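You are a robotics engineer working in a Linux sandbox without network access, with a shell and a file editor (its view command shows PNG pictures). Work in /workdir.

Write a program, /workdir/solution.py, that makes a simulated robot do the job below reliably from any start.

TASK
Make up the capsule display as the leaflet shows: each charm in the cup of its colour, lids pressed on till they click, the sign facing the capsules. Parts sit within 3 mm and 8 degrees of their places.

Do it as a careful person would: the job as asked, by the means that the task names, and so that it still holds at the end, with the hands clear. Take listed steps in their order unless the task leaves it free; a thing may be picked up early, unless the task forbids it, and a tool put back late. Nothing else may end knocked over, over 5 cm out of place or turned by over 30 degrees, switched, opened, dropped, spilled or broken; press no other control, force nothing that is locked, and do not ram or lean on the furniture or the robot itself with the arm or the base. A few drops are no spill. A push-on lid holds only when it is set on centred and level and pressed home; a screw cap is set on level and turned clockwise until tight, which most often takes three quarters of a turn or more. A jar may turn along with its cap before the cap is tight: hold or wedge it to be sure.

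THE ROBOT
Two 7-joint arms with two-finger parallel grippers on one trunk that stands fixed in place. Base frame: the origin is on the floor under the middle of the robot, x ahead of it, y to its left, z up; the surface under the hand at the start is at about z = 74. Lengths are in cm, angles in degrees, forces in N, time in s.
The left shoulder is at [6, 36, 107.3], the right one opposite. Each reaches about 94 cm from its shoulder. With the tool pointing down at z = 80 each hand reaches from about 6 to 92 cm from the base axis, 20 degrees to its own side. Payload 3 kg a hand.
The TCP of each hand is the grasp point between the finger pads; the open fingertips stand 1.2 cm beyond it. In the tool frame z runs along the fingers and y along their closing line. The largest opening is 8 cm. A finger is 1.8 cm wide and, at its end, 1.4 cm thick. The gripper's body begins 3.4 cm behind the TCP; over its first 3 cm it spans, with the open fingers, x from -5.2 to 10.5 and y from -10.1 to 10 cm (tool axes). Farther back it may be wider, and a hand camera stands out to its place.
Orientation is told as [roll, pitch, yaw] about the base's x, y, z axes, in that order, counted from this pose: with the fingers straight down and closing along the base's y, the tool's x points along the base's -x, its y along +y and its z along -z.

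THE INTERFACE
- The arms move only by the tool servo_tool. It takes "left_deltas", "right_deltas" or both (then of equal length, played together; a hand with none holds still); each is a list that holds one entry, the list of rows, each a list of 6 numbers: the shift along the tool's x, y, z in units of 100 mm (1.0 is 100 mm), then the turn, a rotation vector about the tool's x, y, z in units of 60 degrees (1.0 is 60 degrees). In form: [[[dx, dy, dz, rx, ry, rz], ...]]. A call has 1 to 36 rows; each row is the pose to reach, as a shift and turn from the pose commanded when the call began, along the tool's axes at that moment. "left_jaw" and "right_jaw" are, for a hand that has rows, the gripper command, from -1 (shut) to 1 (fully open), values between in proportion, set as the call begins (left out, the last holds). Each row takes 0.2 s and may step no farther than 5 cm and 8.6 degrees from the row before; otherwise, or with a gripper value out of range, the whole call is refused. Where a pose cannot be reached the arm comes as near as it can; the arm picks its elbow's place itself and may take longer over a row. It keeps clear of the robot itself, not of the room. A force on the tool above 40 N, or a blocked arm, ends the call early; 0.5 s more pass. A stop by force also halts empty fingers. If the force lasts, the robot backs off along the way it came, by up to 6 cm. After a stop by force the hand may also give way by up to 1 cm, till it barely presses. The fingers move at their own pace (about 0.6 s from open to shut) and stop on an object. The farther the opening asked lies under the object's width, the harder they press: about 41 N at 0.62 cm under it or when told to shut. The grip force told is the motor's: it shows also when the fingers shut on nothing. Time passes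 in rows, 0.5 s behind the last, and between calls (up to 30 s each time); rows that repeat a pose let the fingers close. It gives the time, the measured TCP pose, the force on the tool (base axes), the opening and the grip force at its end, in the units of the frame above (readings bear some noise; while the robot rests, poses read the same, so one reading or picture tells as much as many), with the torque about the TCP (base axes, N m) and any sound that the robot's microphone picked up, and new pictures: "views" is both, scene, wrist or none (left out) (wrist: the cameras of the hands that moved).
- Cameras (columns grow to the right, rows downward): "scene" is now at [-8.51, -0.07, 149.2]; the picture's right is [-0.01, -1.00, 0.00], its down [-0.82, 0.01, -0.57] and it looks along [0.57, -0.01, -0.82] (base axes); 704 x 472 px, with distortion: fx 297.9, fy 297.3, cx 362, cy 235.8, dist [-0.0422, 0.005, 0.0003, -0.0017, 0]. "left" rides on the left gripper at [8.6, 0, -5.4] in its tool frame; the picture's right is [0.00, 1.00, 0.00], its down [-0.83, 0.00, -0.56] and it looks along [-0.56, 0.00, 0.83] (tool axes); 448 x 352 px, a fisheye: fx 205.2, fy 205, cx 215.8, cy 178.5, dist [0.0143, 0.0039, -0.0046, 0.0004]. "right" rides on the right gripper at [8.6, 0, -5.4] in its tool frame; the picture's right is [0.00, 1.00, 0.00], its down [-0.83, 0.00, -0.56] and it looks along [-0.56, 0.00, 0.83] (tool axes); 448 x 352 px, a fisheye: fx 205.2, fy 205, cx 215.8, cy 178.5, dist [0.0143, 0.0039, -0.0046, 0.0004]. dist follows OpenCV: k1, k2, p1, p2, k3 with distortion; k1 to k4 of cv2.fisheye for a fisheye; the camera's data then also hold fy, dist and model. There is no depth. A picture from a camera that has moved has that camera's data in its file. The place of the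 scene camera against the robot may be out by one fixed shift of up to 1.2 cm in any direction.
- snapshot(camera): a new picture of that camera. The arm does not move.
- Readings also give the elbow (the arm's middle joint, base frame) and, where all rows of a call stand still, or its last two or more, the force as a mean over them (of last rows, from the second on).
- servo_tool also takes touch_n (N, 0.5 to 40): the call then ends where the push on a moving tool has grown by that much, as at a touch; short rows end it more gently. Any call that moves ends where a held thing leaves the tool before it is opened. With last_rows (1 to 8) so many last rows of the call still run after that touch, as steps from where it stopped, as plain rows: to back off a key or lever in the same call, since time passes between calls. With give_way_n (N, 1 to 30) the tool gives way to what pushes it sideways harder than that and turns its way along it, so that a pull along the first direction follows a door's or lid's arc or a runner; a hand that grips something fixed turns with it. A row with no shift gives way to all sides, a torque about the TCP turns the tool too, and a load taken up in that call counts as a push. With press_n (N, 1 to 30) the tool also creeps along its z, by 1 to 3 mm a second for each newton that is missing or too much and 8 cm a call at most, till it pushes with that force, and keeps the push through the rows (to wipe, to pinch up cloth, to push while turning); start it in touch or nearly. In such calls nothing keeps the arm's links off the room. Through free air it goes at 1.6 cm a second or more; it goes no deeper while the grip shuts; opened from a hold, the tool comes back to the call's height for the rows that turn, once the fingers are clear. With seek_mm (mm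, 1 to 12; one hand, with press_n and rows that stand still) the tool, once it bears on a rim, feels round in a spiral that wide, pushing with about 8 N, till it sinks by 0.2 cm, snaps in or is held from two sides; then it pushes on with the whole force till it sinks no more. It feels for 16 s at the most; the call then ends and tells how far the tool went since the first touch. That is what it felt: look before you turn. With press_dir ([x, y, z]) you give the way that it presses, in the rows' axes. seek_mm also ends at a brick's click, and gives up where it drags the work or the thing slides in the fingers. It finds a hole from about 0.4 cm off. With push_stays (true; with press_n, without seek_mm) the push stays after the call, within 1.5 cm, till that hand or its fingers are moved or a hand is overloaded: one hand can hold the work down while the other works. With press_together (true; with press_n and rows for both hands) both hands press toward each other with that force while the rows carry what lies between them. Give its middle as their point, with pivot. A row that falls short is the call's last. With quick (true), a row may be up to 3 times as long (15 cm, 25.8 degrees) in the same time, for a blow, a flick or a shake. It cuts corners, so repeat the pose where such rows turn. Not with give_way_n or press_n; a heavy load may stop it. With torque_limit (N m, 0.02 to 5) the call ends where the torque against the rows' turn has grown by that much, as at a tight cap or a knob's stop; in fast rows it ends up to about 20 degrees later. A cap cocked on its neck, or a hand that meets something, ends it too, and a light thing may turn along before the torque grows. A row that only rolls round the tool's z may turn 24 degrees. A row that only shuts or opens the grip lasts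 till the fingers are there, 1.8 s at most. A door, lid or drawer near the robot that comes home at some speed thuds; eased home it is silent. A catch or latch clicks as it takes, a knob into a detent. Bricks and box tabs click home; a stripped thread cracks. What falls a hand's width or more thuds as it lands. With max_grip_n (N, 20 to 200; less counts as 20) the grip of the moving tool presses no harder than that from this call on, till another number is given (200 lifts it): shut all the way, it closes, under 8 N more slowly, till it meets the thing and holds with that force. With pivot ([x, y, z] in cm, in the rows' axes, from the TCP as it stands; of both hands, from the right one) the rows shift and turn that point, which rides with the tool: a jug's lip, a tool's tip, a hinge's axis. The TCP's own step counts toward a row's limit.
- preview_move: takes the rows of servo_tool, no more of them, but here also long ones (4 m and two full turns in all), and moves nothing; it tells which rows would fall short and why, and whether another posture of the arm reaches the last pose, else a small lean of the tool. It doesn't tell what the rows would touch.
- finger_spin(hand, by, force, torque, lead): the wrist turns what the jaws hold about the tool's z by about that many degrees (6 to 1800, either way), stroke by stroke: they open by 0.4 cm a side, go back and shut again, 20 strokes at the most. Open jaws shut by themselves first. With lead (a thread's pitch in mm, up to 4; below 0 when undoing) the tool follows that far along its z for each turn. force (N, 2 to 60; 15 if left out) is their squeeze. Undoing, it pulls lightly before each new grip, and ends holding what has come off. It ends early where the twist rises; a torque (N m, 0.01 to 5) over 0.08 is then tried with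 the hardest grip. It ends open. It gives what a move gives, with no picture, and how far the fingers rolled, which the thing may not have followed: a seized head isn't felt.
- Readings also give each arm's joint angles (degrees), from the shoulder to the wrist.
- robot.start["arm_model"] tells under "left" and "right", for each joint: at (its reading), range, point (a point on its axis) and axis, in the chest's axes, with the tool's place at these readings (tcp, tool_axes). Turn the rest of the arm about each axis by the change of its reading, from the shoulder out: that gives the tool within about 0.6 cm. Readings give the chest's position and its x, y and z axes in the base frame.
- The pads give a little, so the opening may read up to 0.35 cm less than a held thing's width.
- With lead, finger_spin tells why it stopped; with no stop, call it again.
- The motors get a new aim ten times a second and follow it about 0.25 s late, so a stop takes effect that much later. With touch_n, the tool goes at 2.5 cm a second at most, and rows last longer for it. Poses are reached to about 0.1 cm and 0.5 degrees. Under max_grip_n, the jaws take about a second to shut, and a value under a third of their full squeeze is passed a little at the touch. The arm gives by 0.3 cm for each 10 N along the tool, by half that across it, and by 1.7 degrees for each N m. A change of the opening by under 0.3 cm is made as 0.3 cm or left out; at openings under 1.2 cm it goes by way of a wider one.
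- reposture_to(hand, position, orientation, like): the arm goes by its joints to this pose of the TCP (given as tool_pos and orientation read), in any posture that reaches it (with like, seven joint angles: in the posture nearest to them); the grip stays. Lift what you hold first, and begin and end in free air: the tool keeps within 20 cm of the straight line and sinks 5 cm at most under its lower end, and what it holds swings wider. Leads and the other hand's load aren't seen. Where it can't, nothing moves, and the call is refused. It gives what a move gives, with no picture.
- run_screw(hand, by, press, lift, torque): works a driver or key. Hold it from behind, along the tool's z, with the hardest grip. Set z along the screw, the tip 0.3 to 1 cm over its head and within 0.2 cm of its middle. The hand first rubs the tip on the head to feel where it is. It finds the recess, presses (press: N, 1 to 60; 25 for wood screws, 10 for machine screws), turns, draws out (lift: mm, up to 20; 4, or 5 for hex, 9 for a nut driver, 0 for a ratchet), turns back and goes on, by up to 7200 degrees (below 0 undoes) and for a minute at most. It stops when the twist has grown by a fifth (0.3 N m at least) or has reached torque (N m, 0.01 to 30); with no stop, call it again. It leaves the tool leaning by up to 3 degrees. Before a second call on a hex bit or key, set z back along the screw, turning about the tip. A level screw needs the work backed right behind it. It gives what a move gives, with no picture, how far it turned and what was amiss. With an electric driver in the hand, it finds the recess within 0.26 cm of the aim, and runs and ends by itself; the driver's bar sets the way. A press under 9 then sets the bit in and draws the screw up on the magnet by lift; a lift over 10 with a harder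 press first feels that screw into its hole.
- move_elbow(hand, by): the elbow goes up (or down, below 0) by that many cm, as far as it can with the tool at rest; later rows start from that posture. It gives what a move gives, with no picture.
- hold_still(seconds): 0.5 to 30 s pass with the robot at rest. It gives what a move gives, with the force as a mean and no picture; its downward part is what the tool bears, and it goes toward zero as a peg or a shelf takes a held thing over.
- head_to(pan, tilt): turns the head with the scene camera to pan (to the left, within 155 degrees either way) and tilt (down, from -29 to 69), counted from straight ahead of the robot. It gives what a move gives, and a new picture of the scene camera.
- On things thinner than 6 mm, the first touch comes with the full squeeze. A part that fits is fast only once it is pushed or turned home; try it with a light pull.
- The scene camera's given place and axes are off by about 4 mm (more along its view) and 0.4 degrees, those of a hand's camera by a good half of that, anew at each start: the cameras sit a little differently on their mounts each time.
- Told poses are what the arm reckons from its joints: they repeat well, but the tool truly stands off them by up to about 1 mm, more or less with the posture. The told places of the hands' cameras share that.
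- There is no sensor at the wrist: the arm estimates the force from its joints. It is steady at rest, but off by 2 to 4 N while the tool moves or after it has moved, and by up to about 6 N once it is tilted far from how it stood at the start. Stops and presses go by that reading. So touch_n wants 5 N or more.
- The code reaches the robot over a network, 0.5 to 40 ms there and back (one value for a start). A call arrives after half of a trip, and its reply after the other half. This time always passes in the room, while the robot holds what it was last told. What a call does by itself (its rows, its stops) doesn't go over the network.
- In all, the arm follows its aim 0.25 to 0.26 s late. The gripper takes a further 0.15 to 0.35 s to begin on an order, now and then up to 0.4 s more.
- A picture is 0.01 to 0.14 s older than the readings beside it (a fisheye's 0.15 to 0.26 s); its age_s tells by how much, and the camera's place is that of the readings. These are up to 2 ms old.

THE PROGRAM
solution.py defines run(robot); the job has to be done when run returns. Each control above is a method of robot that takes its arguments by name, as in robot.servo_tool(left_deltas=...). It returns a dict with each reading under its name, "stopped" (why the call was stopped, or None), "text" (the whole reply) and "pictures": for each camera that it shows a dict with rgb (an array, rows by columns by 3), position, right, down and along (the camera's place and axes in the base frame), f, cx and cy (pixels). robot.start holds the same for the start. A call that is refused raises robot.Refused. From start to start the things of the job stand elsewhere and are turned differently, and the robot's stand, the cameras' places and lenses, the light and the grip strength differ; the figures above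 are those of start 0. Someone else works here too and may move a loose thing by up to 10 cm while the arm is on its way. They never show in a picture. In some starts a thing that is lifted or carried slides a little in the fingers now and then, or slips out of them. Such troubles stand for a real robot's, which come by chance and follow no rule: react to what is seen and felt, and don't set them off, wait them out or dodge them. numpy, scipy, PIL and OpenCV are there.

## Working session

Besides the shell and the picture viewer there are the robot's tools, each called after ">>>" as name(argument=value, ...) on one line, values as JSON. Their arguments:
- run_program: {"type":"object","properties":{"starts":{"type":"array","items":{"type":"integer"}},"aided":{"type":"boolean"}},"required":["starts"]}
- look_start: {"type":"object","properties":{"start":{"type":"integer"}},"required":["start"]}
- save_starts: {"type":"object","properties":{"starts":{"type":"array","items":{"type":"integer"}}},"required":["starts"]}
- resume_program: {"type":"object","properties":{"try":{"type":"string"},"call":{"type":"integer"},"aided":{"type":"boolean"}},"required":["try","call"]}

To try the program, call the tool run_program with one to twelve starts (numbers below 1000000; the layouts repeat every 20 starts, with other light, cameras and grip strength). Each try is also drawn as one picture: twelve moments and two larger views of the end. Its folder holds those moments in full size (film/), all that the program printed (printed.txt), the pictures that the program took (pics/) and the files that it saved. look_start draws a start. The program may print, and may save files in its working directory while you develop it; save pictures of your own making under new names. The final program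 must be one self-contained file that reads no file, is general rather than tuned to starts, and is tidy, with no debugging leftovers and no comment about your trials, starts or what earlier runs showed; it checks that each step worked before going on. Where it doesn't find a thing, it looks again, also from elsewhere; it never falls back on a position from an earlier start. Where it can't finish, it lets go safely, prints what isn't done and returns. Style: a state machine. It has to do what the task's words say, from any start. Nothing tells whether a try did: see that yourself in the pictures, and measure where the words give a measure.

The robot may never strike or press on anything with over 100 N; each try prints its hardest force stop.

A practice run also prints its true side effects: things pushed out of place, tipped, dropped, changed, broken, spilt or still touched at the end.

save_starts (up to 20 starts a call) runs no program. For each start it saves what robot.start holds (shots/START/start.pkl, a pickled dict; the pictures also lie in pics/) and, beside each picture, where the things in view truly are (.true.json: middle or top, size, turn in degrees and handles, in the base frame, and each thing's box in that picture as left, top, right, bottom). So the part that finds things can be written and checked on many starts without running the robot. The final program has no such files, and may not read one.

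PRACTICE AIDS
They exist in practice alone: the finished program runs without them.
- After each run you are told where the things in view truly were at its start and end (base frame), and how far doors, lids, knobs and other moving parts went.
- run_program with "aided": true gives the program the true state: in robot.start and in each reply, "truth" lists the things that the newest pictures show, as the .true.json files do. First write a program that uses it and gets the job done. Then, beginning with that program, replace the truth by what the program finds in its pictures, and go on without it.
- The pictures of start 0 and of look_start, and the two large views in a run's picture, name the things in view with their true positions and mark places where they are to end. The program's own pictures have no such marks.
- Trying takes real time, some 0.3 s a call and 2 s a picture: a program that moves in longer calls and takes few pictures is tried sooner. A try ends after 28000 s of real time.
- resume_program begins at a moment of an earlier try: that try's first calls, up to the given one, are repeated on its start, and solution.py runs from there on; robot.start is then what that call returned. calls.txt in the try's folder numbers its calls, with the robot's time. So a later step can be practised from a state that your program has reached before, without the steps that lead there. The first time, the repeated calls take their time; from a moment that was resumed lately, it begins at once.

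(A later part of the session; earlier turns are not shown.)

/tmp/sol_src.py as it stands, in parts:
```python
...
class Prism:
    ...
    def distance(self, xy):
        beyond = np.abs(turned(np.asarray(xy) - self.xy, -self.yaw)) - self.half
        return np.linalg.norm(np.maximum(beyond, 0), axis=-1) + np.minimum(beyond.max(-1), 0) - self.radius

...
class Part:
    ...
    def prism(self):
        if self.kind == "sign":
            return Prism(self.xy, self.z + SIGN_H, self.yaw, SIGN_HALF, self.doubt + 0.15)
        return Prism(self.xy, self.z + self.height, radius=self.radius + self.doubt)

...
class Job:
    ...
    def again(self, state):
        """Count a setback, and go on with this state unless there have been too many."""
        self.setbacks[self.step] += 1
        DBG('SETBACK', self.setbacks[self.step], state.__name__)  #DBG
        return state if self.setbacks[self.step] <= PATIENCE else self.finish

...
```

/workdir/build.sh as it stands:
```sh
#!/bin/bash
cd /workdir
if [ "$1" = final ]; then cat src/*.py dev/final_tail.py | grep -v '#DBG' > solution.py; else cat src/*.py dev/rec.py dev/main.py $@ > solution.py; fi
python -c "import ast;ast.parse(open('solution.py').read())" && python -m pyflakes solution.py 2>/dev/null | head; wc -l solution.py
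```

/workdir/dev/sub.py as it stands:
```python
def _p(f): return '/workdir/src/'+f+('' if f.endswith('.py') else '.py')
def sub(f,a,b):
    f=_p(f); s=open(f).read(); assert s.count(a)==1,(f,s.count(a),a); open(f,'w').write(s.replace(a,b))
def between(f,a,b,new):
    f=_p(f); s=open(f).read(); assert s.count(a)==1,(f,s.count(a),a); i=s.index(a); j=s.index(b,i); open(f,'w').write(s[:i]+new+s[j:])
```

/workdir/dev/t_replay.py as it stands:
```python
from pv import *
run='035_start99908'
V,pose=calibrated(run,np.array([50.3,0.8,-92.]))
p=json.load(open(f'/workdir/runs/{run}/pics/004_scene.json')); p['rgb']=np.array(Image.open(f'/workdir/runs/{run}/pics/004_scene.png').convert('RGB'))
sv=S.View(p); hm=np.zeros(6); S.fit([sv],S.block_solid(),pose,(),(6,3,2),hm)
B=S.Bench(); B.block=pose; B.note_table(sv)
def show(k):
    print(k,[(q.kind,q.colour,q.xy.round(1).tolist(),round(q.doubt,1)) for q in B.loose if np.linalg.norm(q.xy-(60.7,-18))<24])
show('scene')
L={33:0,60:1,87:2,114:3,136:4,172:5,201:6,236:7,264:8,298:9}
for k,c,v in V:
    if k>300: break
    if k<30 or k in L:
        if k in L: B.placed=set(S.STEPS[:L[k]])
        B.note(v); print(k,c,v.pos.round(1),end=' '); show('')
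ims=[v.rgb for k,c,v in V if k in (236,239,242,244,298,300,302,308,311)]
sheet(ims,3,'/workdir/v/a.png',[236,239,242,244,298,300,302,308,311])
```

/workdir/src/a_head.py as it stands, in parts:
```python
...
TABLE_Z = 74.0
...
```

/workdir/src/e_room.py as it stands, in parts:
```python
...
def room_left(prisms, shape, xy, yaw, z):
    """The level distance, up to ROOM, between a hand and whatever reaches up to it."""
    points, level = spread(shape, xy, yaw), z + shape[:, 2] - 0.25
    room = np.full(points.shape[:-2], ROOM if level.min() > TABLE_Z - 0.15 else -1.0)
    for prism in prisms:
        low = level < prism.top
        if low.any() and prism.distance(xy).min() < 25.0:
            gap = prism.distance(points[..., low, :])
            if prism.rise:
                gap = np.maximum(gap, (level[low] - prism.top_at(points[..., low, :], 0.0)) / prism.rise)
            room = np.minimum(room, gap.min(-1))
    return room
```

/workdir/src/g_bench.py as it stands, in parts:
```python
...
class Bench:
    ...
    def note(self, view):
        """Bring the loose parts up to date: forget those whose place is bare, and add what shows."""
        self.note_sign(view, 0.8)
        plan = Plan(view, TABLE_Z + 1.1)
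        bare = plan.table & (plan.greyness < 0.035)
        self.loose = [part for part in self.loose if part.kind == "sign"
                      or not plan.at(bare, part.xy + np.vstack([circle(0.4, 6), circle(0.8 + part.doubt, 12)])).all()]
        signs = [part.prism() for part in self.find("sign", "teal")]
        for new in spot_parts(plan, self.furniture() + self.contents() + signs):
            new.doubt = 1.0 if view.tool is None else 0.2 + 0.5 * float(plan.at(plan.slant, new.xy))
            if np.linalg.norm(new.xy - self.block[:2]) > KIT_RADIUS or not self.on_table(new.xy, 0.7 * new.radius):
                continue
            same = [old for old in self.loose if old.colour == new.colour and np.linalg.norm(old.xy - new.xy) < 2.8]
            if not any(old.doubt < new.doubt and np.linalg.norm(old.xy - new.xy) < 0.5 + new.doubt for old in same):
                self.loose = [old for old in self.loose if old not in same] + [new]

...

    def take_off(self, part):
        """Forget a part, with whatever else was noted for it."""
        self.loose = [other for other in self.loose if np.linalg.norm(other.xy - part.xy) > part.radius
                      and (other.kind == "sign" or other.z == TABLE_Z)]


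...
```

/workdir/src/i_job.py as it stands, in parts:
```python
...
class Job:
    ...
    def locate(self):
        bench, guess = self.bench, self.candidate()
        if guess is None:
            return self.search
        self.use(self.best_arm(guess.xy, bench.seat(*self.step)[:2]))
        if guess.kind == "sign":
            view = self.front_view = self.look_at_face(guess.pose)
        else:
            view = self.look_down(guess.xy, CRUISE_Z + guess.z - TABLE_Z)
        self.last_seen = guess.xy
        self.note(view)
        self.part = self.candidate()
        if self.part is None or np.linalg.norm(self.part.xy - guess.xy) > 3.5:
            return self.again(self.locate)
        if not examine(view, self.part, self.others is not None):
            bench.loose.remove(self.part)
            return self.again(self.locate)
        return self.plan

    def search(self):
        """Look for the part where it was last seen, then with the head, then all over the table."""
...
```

View /workdir/v/a.png

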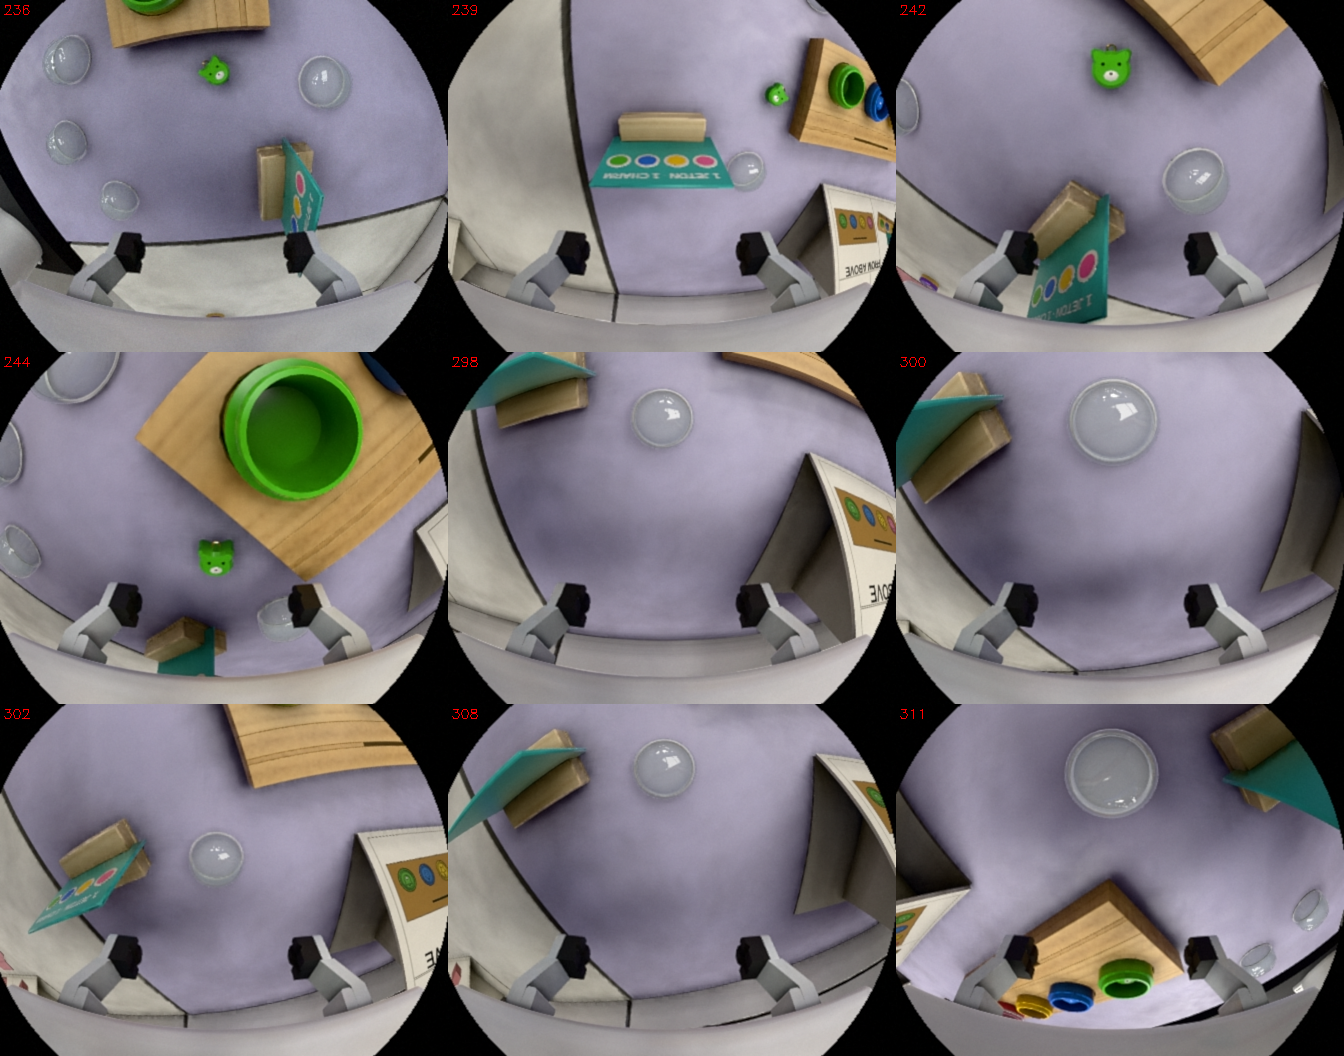

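```bash
cd /workdir/dev && cat > ed.py <<'E'
from sub import *
sub('g_bench','''            same = [old for old in self.loose if old.colour == new.colour and np.linalg.norm(old.xy - new.xy) < 2.8]
''','''            near = 4.2 if new.kind == "lid" else 2.8
            same = [old for old in self.loose if old.colour == new.colour and np.linalg.norm(old.xy - new.xy) < near]
''')
sub('g_bench','''    def take_off(self, part):
''','''    def confirm(self, part):
        """Forget whatever else was noted where a measured part lies."""
        self.loose = [other for other in self.loose if other is part or other.kind == "sign"
                      or part.prism().distance(other.xy) > other.radius - 1.0]

    def take_off(self, part):
''')
sub('i_job','''            bench.loose.remove(self.part)
            return self.again(self.locate)
        return self.plan
''','''            bench.loose.remove(self.part)
            return self.again(self.locate)
        bench.confirm(self.part)
        return self.plan
''')
sub('e_room','ROOM if level.min() > TABLE_Z - 0.15 else -1.0)','ROOM if level.min() > TABLE_Z - 0.15 else -9.0)')
E
python ed.py && python t_replay.py | tail -5; cat ../src/a_head.py ../src/f_arm.py
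```

```text
172 left [35.4 -4.5 91.5]  [('sign', 'teal', [56.5, -28.1], 0.8), ('charm', 'green', [51.2, -16.6], 0.4), ('lid', None, [38.4, -12.3], 0.5), ('lid', None, [57.9, -16.7], 1.0)]
201 left [39.8 -3.3 91.5]  [('sign', 'teal', [56.5, -28.1], 0.8), ('charm', 'green', [51.2, -16.6], 0.4), ('lid', None, [38.4, -12.3], 0.5), ('lid', None, [57.9, -16.7], 1.0)]
236 left [ 51.4 -15.3  91.4]  [('sign', 'teal', [56.5, -28.1], 0.8), ('lid', None, [38.4, -12.3], 0.5), ('charm', 'green', [51.2, -16.6], 0.2), ('lid', None, [60.5, -18.0], 0.5)]
264 left [ 36.9 -12.2  91.4]  [('sign', 'teal', [56.5, -28.1], 0.8), ('lid', None, [60.5, -18.0], 0.5), ('lid', None, [38.4, -12.3], 0.2)]
298 right [ 59.8 -18.   91. ]  [('sign', 'teal', [56.5, -28.1], 0.8), ('lid', None, [38.4, -12.3], 0.2), ('lid', None, [60.6, -18.1], 0.2)]
"""Make up the capsule display as its leaflet shows: cups, charms, lids, sign.

Lengths are in cm and angles in degrees, in the robot's base frame unless said otherwise.
"""
import copy
import math
from collections import Counter
from contextlib import suppress
from dataclasses import dataclass, replace
from functools import cached_property
from itertools import product

import cv2
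import numpy as np
from scipy import ndimage, sparse
from scipy.optimize import least_squares
from scipy.sparse.csgraph import dijkstra
from scipy.spatial.transform import Rotation

# ---------------------------------------------------------------------------- the kit
TABLE_Z = 74.0
COLOURS = ("pink", "yellow", "blue", "green")   # the leaflet's order, along the block's x

# The block's x runs along the row of wells, its y from the wells to the sign's slot.
BLOCK_HALF, BLOCK_H = (14.2, 5.6), 2.5
BLOCK_Z = TABLE_Z + BLOCK_H
WELL_R, WELL_PITCH, WELL_Y, WELL_Z = 2.43, 6.8, -1.8, TABLE_Z + 1.4
SLOT_HALF, SLOT_Y, SLOT_Z = (5.11, 0.185), 3.8, WELL_Z

CUP_H = 2.7
CUP_TOP = WELL_Z + CUP_H
LID_R, LID_H = 2.4, 2.6
SEAT_Z = {"cup": WELL_Z, "charm": WELL_Z + 0.38, "lid": WELL_Z + 2.15}
SIGN_HALF, SIGN_H = (5.0, 0.15), 8.5
REST_HALF, REST_H, REST_SEAT = (4.0, 2.5), 2.2, 0.6
LEAFLET_WIDTH, LEAFLET_DEPTH, LEAFLET_H, LEAFLET_RISE = 42.0, 19.5, 26.5, 2.0
TRAY_H = 5.0
TOLERANCE = (0.3, 8.0)         # how far a part may sit from its place, and how much askew
KIT_RADIUS = 56.0              # things farther from the block belong to other work
WORK_AREA = ((15.0, -62.0), (95.0, 72.0))

# ---------------------------------------------------------------------------- the robot
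HANDS = ("left", "right")
TOOL_DOWN = np.diag([-1.0, 1.0, -1.0])
TIP, SHUT_TIP = 1.2, 1.4       # the open and the shut fingertips beyond the TCP
REACH = (23.0, 78.0)           # level distance from a shoulder that a hand pointing down works at
CRAMPED = 33.0                 # nearer to the shoulder than this the elbow has to swing out
WRIST = 20.7                   # from the TCP back to the wrist's joints
HOME, HOME_JOINTS = (38.0, 53.0, 104.0), [-28.0, -32.0, 0.0, 154.0, 0.0, 58.0, -28.0]
FINGER = ((1.25, 0.0, 1.4), (-0.6, 0.0, 1.5), (-2.2, 1.2, 2.7), (-3.6, 1.0, 2.8))   # z, inner and outer y
FIELD = 0.45                   # cosine of the widest angle that a lens shows
BODY_SIGHT = np.array([0.38, 0.0, 1.0])   # a hand camera sees past its gripper's body on this side of a plane
LILAC = np.array([0.04, 0.14])
MOUNT_SPREAD = np.array([0.3, 0.3, 0.3, 0.3, 0.3, 0.3])
ROOM = 2.0                     # more room than this round a hand is of no use
TIGHT = 0.7                    # with less room than this a hand has to feel its way
CRUISE_Z = 85.6                # an empty hand at this height clears every loose thing
LOOK_AHEAD = 7.6               # with the TCP this far past a thing, the hand's camera looks straight down on it
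NUDGE = (0.1, 3.0)             # a charm that lies farther off the middle of its cup, or more askew, is put right
SHAKEN = (0.19, 5.0)           # one that its lid has shaken farther than this is uncovered again
OFF_PLACE = 0.16               # a closed capsule is shifted in its well if its charm is farther off its place
SIGN_LEAN, SIGN_GAP = 1.6, 0.6   # a sign that leans farther is stood up between fingers this far apart
MEETING = np.array([42.0, 0.0, 93.0])   # where one hand passes a part to the other
HAND_GAP = 2.5                 # between the TCPs as they meet
SAG = {"cup": 0.6, "charm": 0.2, "lid": 0.9, "sign": 0.6}   # room for a part to slide down in the fingers
BLOCK_DRIFT = np.array([0.3, 0.3, 0.3, 0.9, 0.9, 0.9])   # a larger change of the block's pose calls for a better look
LID_PRESSES = (9.0, 16.0, 23.0, 29.0)   # newtons, tried in turn till the lid clicks
GIVE = 0.009                   # for each newton that it presses down, a hand gives this far away from its shoulder
CLEAR = 0.7                    # a moving hand and its load stay this far above things


# ---------------------------------------------------------------------------- the arms
class Setback(Exception):
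    """A step did not go as planned."""


class Arm:
    """One arm: its readings, the pose it was last told to take, and moves in the base frame."""

    def __init__(self, robot, side, readings):
        self.robot, self.side, self.readings = robot, side, readings
        model = robot.start["arm_model"][side]
        chest = np.array(readings["chest position"], float)
        self.shoulder = (chest + np.array(model["point"][0]) @ np.array(readings["chest axes"]))[:2]
        self.handed = -np.sign(model["axis"][-1][2])
        self.wrist_range = np.sort(-self.handed * np.array(model["range"][-1], float))
        self.aim = self.pos, self.axes
        self.mount = np.zeros(6)
        self.sign = np.sign(self.shoulder[1])
        self.home = np.array(HOME) * (1, self.sign, 1)
        self.heard = ""
        self.stuck = False         # whether a move has ended at the end of a joint
        self.grip = None           # how the hand holds a part, while it does
        self.snags = []            # places, yaws and pitches at which the hand met something on its way down
        self.offset = 0.0          # how far along its x the hand was off the grip's place when it shut

    def reading(self, name):
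        return self.readings[f"{self.side}_{name}"]

    @property
    def pos(self):
        return np.array(self.reading("tool_pos"), float)

    @property
    def axes(self):
        return Rotation.from_euler("xyz", self.reading("orientation"), degrees=True).as_matrix() @ TOOL_DOWN

    @property
    def width(self):
        return float(self.reading("grip_width"))

    @property
    def yaw(self):
        """The yaw aimed at, counted on past a half turn as the wrist joint has it."""
        closing = self.aim[1][:, 1]
        yaw = math.degrees(math.atan2(-closing[0], closing[1]))
        by_joint = self.bearing(self.pos[:2]) - self.handed * self.reading("joint angles")[-1]
        return float(by_joint + wrap(yaw - by_joint))

    @property
    def pitch(self):
        return math.degrees(math.asin(np.clip(self.aim[1][2, 0], -1, 1)))

    @property
    def holding(self):
        return self.grip is not None and self.width > 0.5 * self.grip.width

    @property
    def rolled(self):
        """Whether the hand points sideways."""
        return self.aim[1][2, 2] > -0.7

    @property
    def twisted(self):
        """Whether the elbow has wandered out of the arm's upright plane."""
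        joints = self.reading("joint angles")
        return max(abs(joints[2]), abs(joints[4])) > 25.0

    def bearing(self, xy):
        d = np.asarray(xy) - self.shoulder
        return np.degrees(np.arctan2(d[..., 1], d[..., 0]))

    def span(self, xy):
        return np.linalg.norm(np.asarray(xy) - self.shoulder, axis=-1)

    def at_span(self, xy, least, most):
        """The nearest places that lie within these distances of the shoulder."""
        return self.shoulder + heading(self.bearing(xy)) * np.clip(self.span(xy), least, most)[..., None]

    def reaches(self, xy, spare=0.0):
        """Whether the hand can work here without meeting the other arm at its home."""
        mirrored = np.asarray(xy) * (1, -1)
        other = np.minimum(self.span(mirrored), np.linalg.norm(mirrored - self.home[:2], axis=-1))
        return (np.minimum(self.span(xy), other) >= REACH[0] + spare) & (self.span(xy) <= REACH[1] - spare)

    def strain(self, xy):
        return 0.03 * np.maximum(self.span(xy) - 62.0, 0.0) + 0.1 * np.maximum(CRAMPED - self.span(xy), 0.0)

    def turns_to(self, xy, yaw, spare=10.0):
        twist, spare = yaw - self.bearing(xy), spare + 60.0 * (self.span(xy) < CRAMPED - 2.0)
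        return (twist >= self.wrist_range[0] + spare) & (twist <= self.wrist_range[1] - spare)

    def yaws_like(self, xy, yaw):
        """The ways of the wrist to give the hand this yaw at this place."""
        return [y for y in wrap(yaw) + np.array([-360, 0, 360]) if self.reaches(xy) and self.turns_to(xy, y)]

    def facing(self, back, level=1.0):
        """The pose that points level at the other hand, this far back from where they meet."""
        axes = spin([-90.0 * self.sign * level, 0, 0]) @ tool_axes(45.0 * self.sign)
        return MEETING + (0.0, self.sign * back, 0.0), axes

    def follow(self, poses, step=4.5, turn=8.0, hold=0, width=None, **options):
        """Go through the poses (place, axes) on straight lines; tell whether an expected touch ended the move."""
        rows, (pos, axes) = [], self.aim
        for goal, goal_axes in poses:
            shift = np.asarray(goal, float) - pos
            twist = Rotation.from_matrix(goal_axes @ axes.T).as_rotvec(degrees=True)
            count = max(1, math.ceil(max(np.linalg.norm(shift) / step, np.linalg.norm(twist) / turn) - 1e-6))
            rows += [(pos + shift * k / count, spin(twist * k / count) @ axes) for k in range(1, count + 1)]
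            pos, axes = rows[-1]
        rows += rows[-1:] * hold
        if width is not None:
            options[f"{self.side}_jaw"] = float(np.clip(width / 4.0 - 1.0, -1.0, 1.0))
        return any(self._play(rows[first:first + 36], options) for first in range(0, len(rows), 36))

    def _play(self, rows, options):
        pos, axes = self.aim
        deltas = [[*(axes.T @ (p - pos) / 10.0), *(Rotation.from_matrix(axes.T @ a).as_rotvec(degrees=True) / 60.0)]
                  for p, a in rows]
        reply = self.robot.servo_tool(**{f"{self.side}_deltas": [np.array(deltas).tolist()]}, **options)
        self._take(reply, *rows[-1])
        stopped = reply["stopped"] or ""
        if "as was asked" in stopped or "seek_mm" in options:
            return True
        self.stuck = "out of reach" in reply["text"] and np.linalg.norm(rows[-1][0] - self.pos) > 0.3
        if stopped or self.stuck:
            raise Setback(stopped or "the arm fell short")
        return False

    def _take(self, reply, pos, axes):
        """Take in a reply. Where the arm is not where it was aimed, it has been given a new aim."""
        self.readings.update(reply)
        self.heard += str(reply.get("heard", ""))
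        astray = Rotation.from_matrix(axes.T @ self.axes).magnitude() > math.radians(1.2)
        self.aim = np.where(np.abs(pos - self.pos) > 0.14, self.pos, pos), self.axes if astray else axes

    def straighten(self):
        """At home, bring the joints back to their plain posture."""
        reply = self.robot.reposture_to(hand=self.side, position=self.home.tolist(), orientation=[0.0, 0.0, 0.0],
                                        like=HOME_JOINTS)
        self._take(reply, self.home, TOOL_DOWN)

    def unwind(self):
        """Work a stuck arm up into free air, leaning a wrist that has flipped over, and straighten it from there."""
        for _ in range(6):
            xy, flipped = self.pos[:2], abs(self.reading("joint angles")[4]) > 90.0
            outward = heading(self.bearing(xy))
            if self.pos[2] < CRUISE_Z + 8.0:
                with suppress(Setback):
                    self.go(self.pos + raised(np.clip(45.0 - self.span(xy), -3.0, 3.0) * outward, 3.0),
                            spin(raised(turned(outward, -90.0), 0.0) * 7.0 * flipped) @ self.axes)
        self.straighten()

    def go(self, pos, axes=None, **options):
        return self.follow([(pos, self.aim[1] if axes is None else axes)], **options)

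    def shift(self, by, **options):
        return self.go(self.aim[0] + by, **options)

    def sink(self, pos):
        """Go down to a place, or till something is touched; on the way the servo's side error is taken out."""
        for z in np.linspace(self.aim[0][2], pos[2], 4)[1:]:
            if self.go(raised(self.aim[0][:2] + pos[:2] - self.pos[:2], z), step=0.2, hold=1, touch_n=6.0):
                break

    def stay(self, rows, **options):
        return self.follow([self.aim], hold=rows - 1, **options)

    def look(self):
        picture = self.robot.snapshot(camera=self.side)["pictures"][self.side]
        return View(picture, (self.pos, self.axes, self.width)).remount(self.mount)

    def way(self, corners, yaw, spacing):
        """Places and yaws at even steps along a broken line; the wrist turns evenly on the way."""
        corners = np.array([self.aim[0][:2], *corners])
        run = np.r_[0, np.cumsum(np.linalg.norm(np.diff(corners, axis=0), axis=1) + 1e-6)]
        share = np.linspace(0, 1, 2 + int(max(run[-1] / spacing, abs(yaw - self.yaw) / 7.0)))
        xy = np.column_stack([np.interp(share * run[-1], run, corners[:, k]) for k in (0, 1)])
        xy = self.at_span(xy, min(CRAMPED, *self.span(corners[[0, -1]])), np.inf)
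        twists = np.array([self.yaw, yaw]) - self.bearing(corners[[0, -1]])
        return xy, self.bearing(xy) + np.interp(share, (0, 1), twists)

    def travel(self, corners, yaw, z, relief, shape, floor, spacing, pitch=0.0, **options):
        """Rise, follow a broken line just above the relief but no lower than floor, and sink to z."""
        xy, yaws = self.way(corners, yaw, spacing)
        heights = ndimage.maximum_filter1d(np.maximum(relief.lowest(shape, xy, yaws) + CLEAR, floor), 3)
        heights = np.maximum(heights, np.minimum(np.linspace(self.aim[0][2], z, len(xy)), max(self.aim[0][2], z)))
        steps = np.arange(len(xy))
        heights = (heights - spacing * np.abs(steps[:, None] - steps)).max(1)
        pitches = np.linspace(self.pitch, pitch, len(xy))
        poses = [(raised(*place), tool_axes(*turn)) for place, turn in zip(zip(xy, heights), zip(yaws, pitches))]
        poses = poses[:1] + poses + poses[-1:] + [(raised(xy[-1], z), poses[-1][1])]
        return self.follow(poses, step=1.45 * spacing, hold=1, **options)
```

```bash
cd /workdir/dev && cat > ed.py <<'E'
from sub import *
sub('g_bench','''            if not any(old.doubt < new.doubt and np.linalg.norm(old.xy - new.xy) < 0.5 + new.doubt for old in same):
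''','''            blur = near if new.doubt > 0.8 else 0.5 + new.doubt
            if not any(old.doubt < new.doubt and np.linalg.norm(old.xy - new.xy) < blur for old in same):
''')
E
python ed.py && python t_replay.py | tail -5; cd .. && ./build.sh; cat dev/ev.sh dev/score.py | head -70
```

```text
172 left [35.4 -4.5 91.5]  [('sign', 'teal', [56.5, -28.1], 0.8), ('charm', 'green', [51.2, -16.6], 0.4), ('lid', None, [60.5, -18.2], 0.6), ('lid', None, [38.4, -12.3], 0.5)]
201 left [39.8 -3.3 91.5]  [('sign', 'teal', [56.5, -28.1], 0.8), ('charm', 'green', [51.2, -16.6], 0.4), ('lid', None, [60.5, -18.2], 0.6), ('lid', None, [38.4, -12.3], 0.5)]
236 left [ 51.4 -15.3  91.4]  [('sign', 'teal', [56.5, -28.1], 0.8), ('lid', None, [38.4, -12.3], 0.5), ('charm', 'green', [51.2, -16.6], 0.2), ('lid', None, [60.5, -18.0], 0.5)]
264 left [ 36.9 -12.2  91.4]  [('sign', 'teal', [56.5, -28.1], 0.8), ('lid', None, [60.5, -18.0], 0.5), ('lid', None, [38.4, -12.3], 0.2)]
298 right [ 59.8 -18.   91. ]  [('sign', 'teal', [56.5, -28.1], 0.8), ('lid', None, [38.4, -12.3], 0.2), ('lid', None, [60.6, -18.1], 0.2)]
2083 solution.py
#!/bin/bash
# events of runs
for d in /workdir/runs/$1; do echo "== $(basename $d): $(tail -1 $d/printed.txt | cut -c1-150)"; awk '/^-- /{st=$2" "$3$4" c"$6" p"$8} /RAISED|FAULT|SETBACK/{print "  "st":"substr($0,4,90)} /measure.*(inverted|tipped|askew|None)/{print "  "st":"substr($0,4,90)}' $d/debug.txt | tr -d "'" | uniq | head -${2:-40}; done
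import pickle,numpy as np,glob,sys
np.set_printoptions(precision=2,suppress=True,linewidth=200)
X={'heart':(-10.2,-0.09),'star':(-3.4,0.12),'dice':(3.4,0),'bear':(10.2,0.05)}
for f in sorted(glob.glob(f'/workdir/runs/{sys.argv[1]}/calls.pkl')):
    st,C=pickle.load(open(f,'rb')); out={}; lids=set()
    for n,kw,r in C:
        T=r.get('truth') or []
        B=[t for t in T if 'block' in t['name']]
        if not B: continue
        b=B[0]; a=np.radians(b['yaw']); R=np.array([[np.cos(a),np.sin(a)],[-np.sin(a),np.cos(a)]])
        for t in T:
            w=t['name'].split()[0]; d=R@(np.array(t['centre'][:2])-b['centre'][:2]); y=(t['yaw']-b['yaw']+180)%360-180
            if 'charm' in t['name'] and w in X: out[w]=(np.linalg.norm(d-(X[w][0],-1.8+X[w][1])),y,t.get('tilt',0),t['centre'][2])
            if t['name']=='capsule sign': out['sign']=(np.linalg.norm(d-(0,3.8)),y,t.get('tilt',0),t['centre'][2])
            if t['name']=='capsule lid' and abs(d[1]+1.8)<1 and t['centre'][2]>78: out['l%d'%round((d[0]+10.2)/6.8)]=(0,0,t.get('tilt',0),t['centre'][2])
    msg=open(f.replace('calls.pkl','printed.txt')).read().strip().split('\n')[-1][:40]
    print(f.split('/')[-2],msg,*[f"|{w} {out[w][0]:.2f} {out[w][1]:.0f}° t{out[w][2]} z{out[w][3]}" for w in list(X)+['sign'] if w in out],'|lids',*[f"{v[3]}/{v[2]}" for w,v in sorted(out.items()) if w[0]=='l'])
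```

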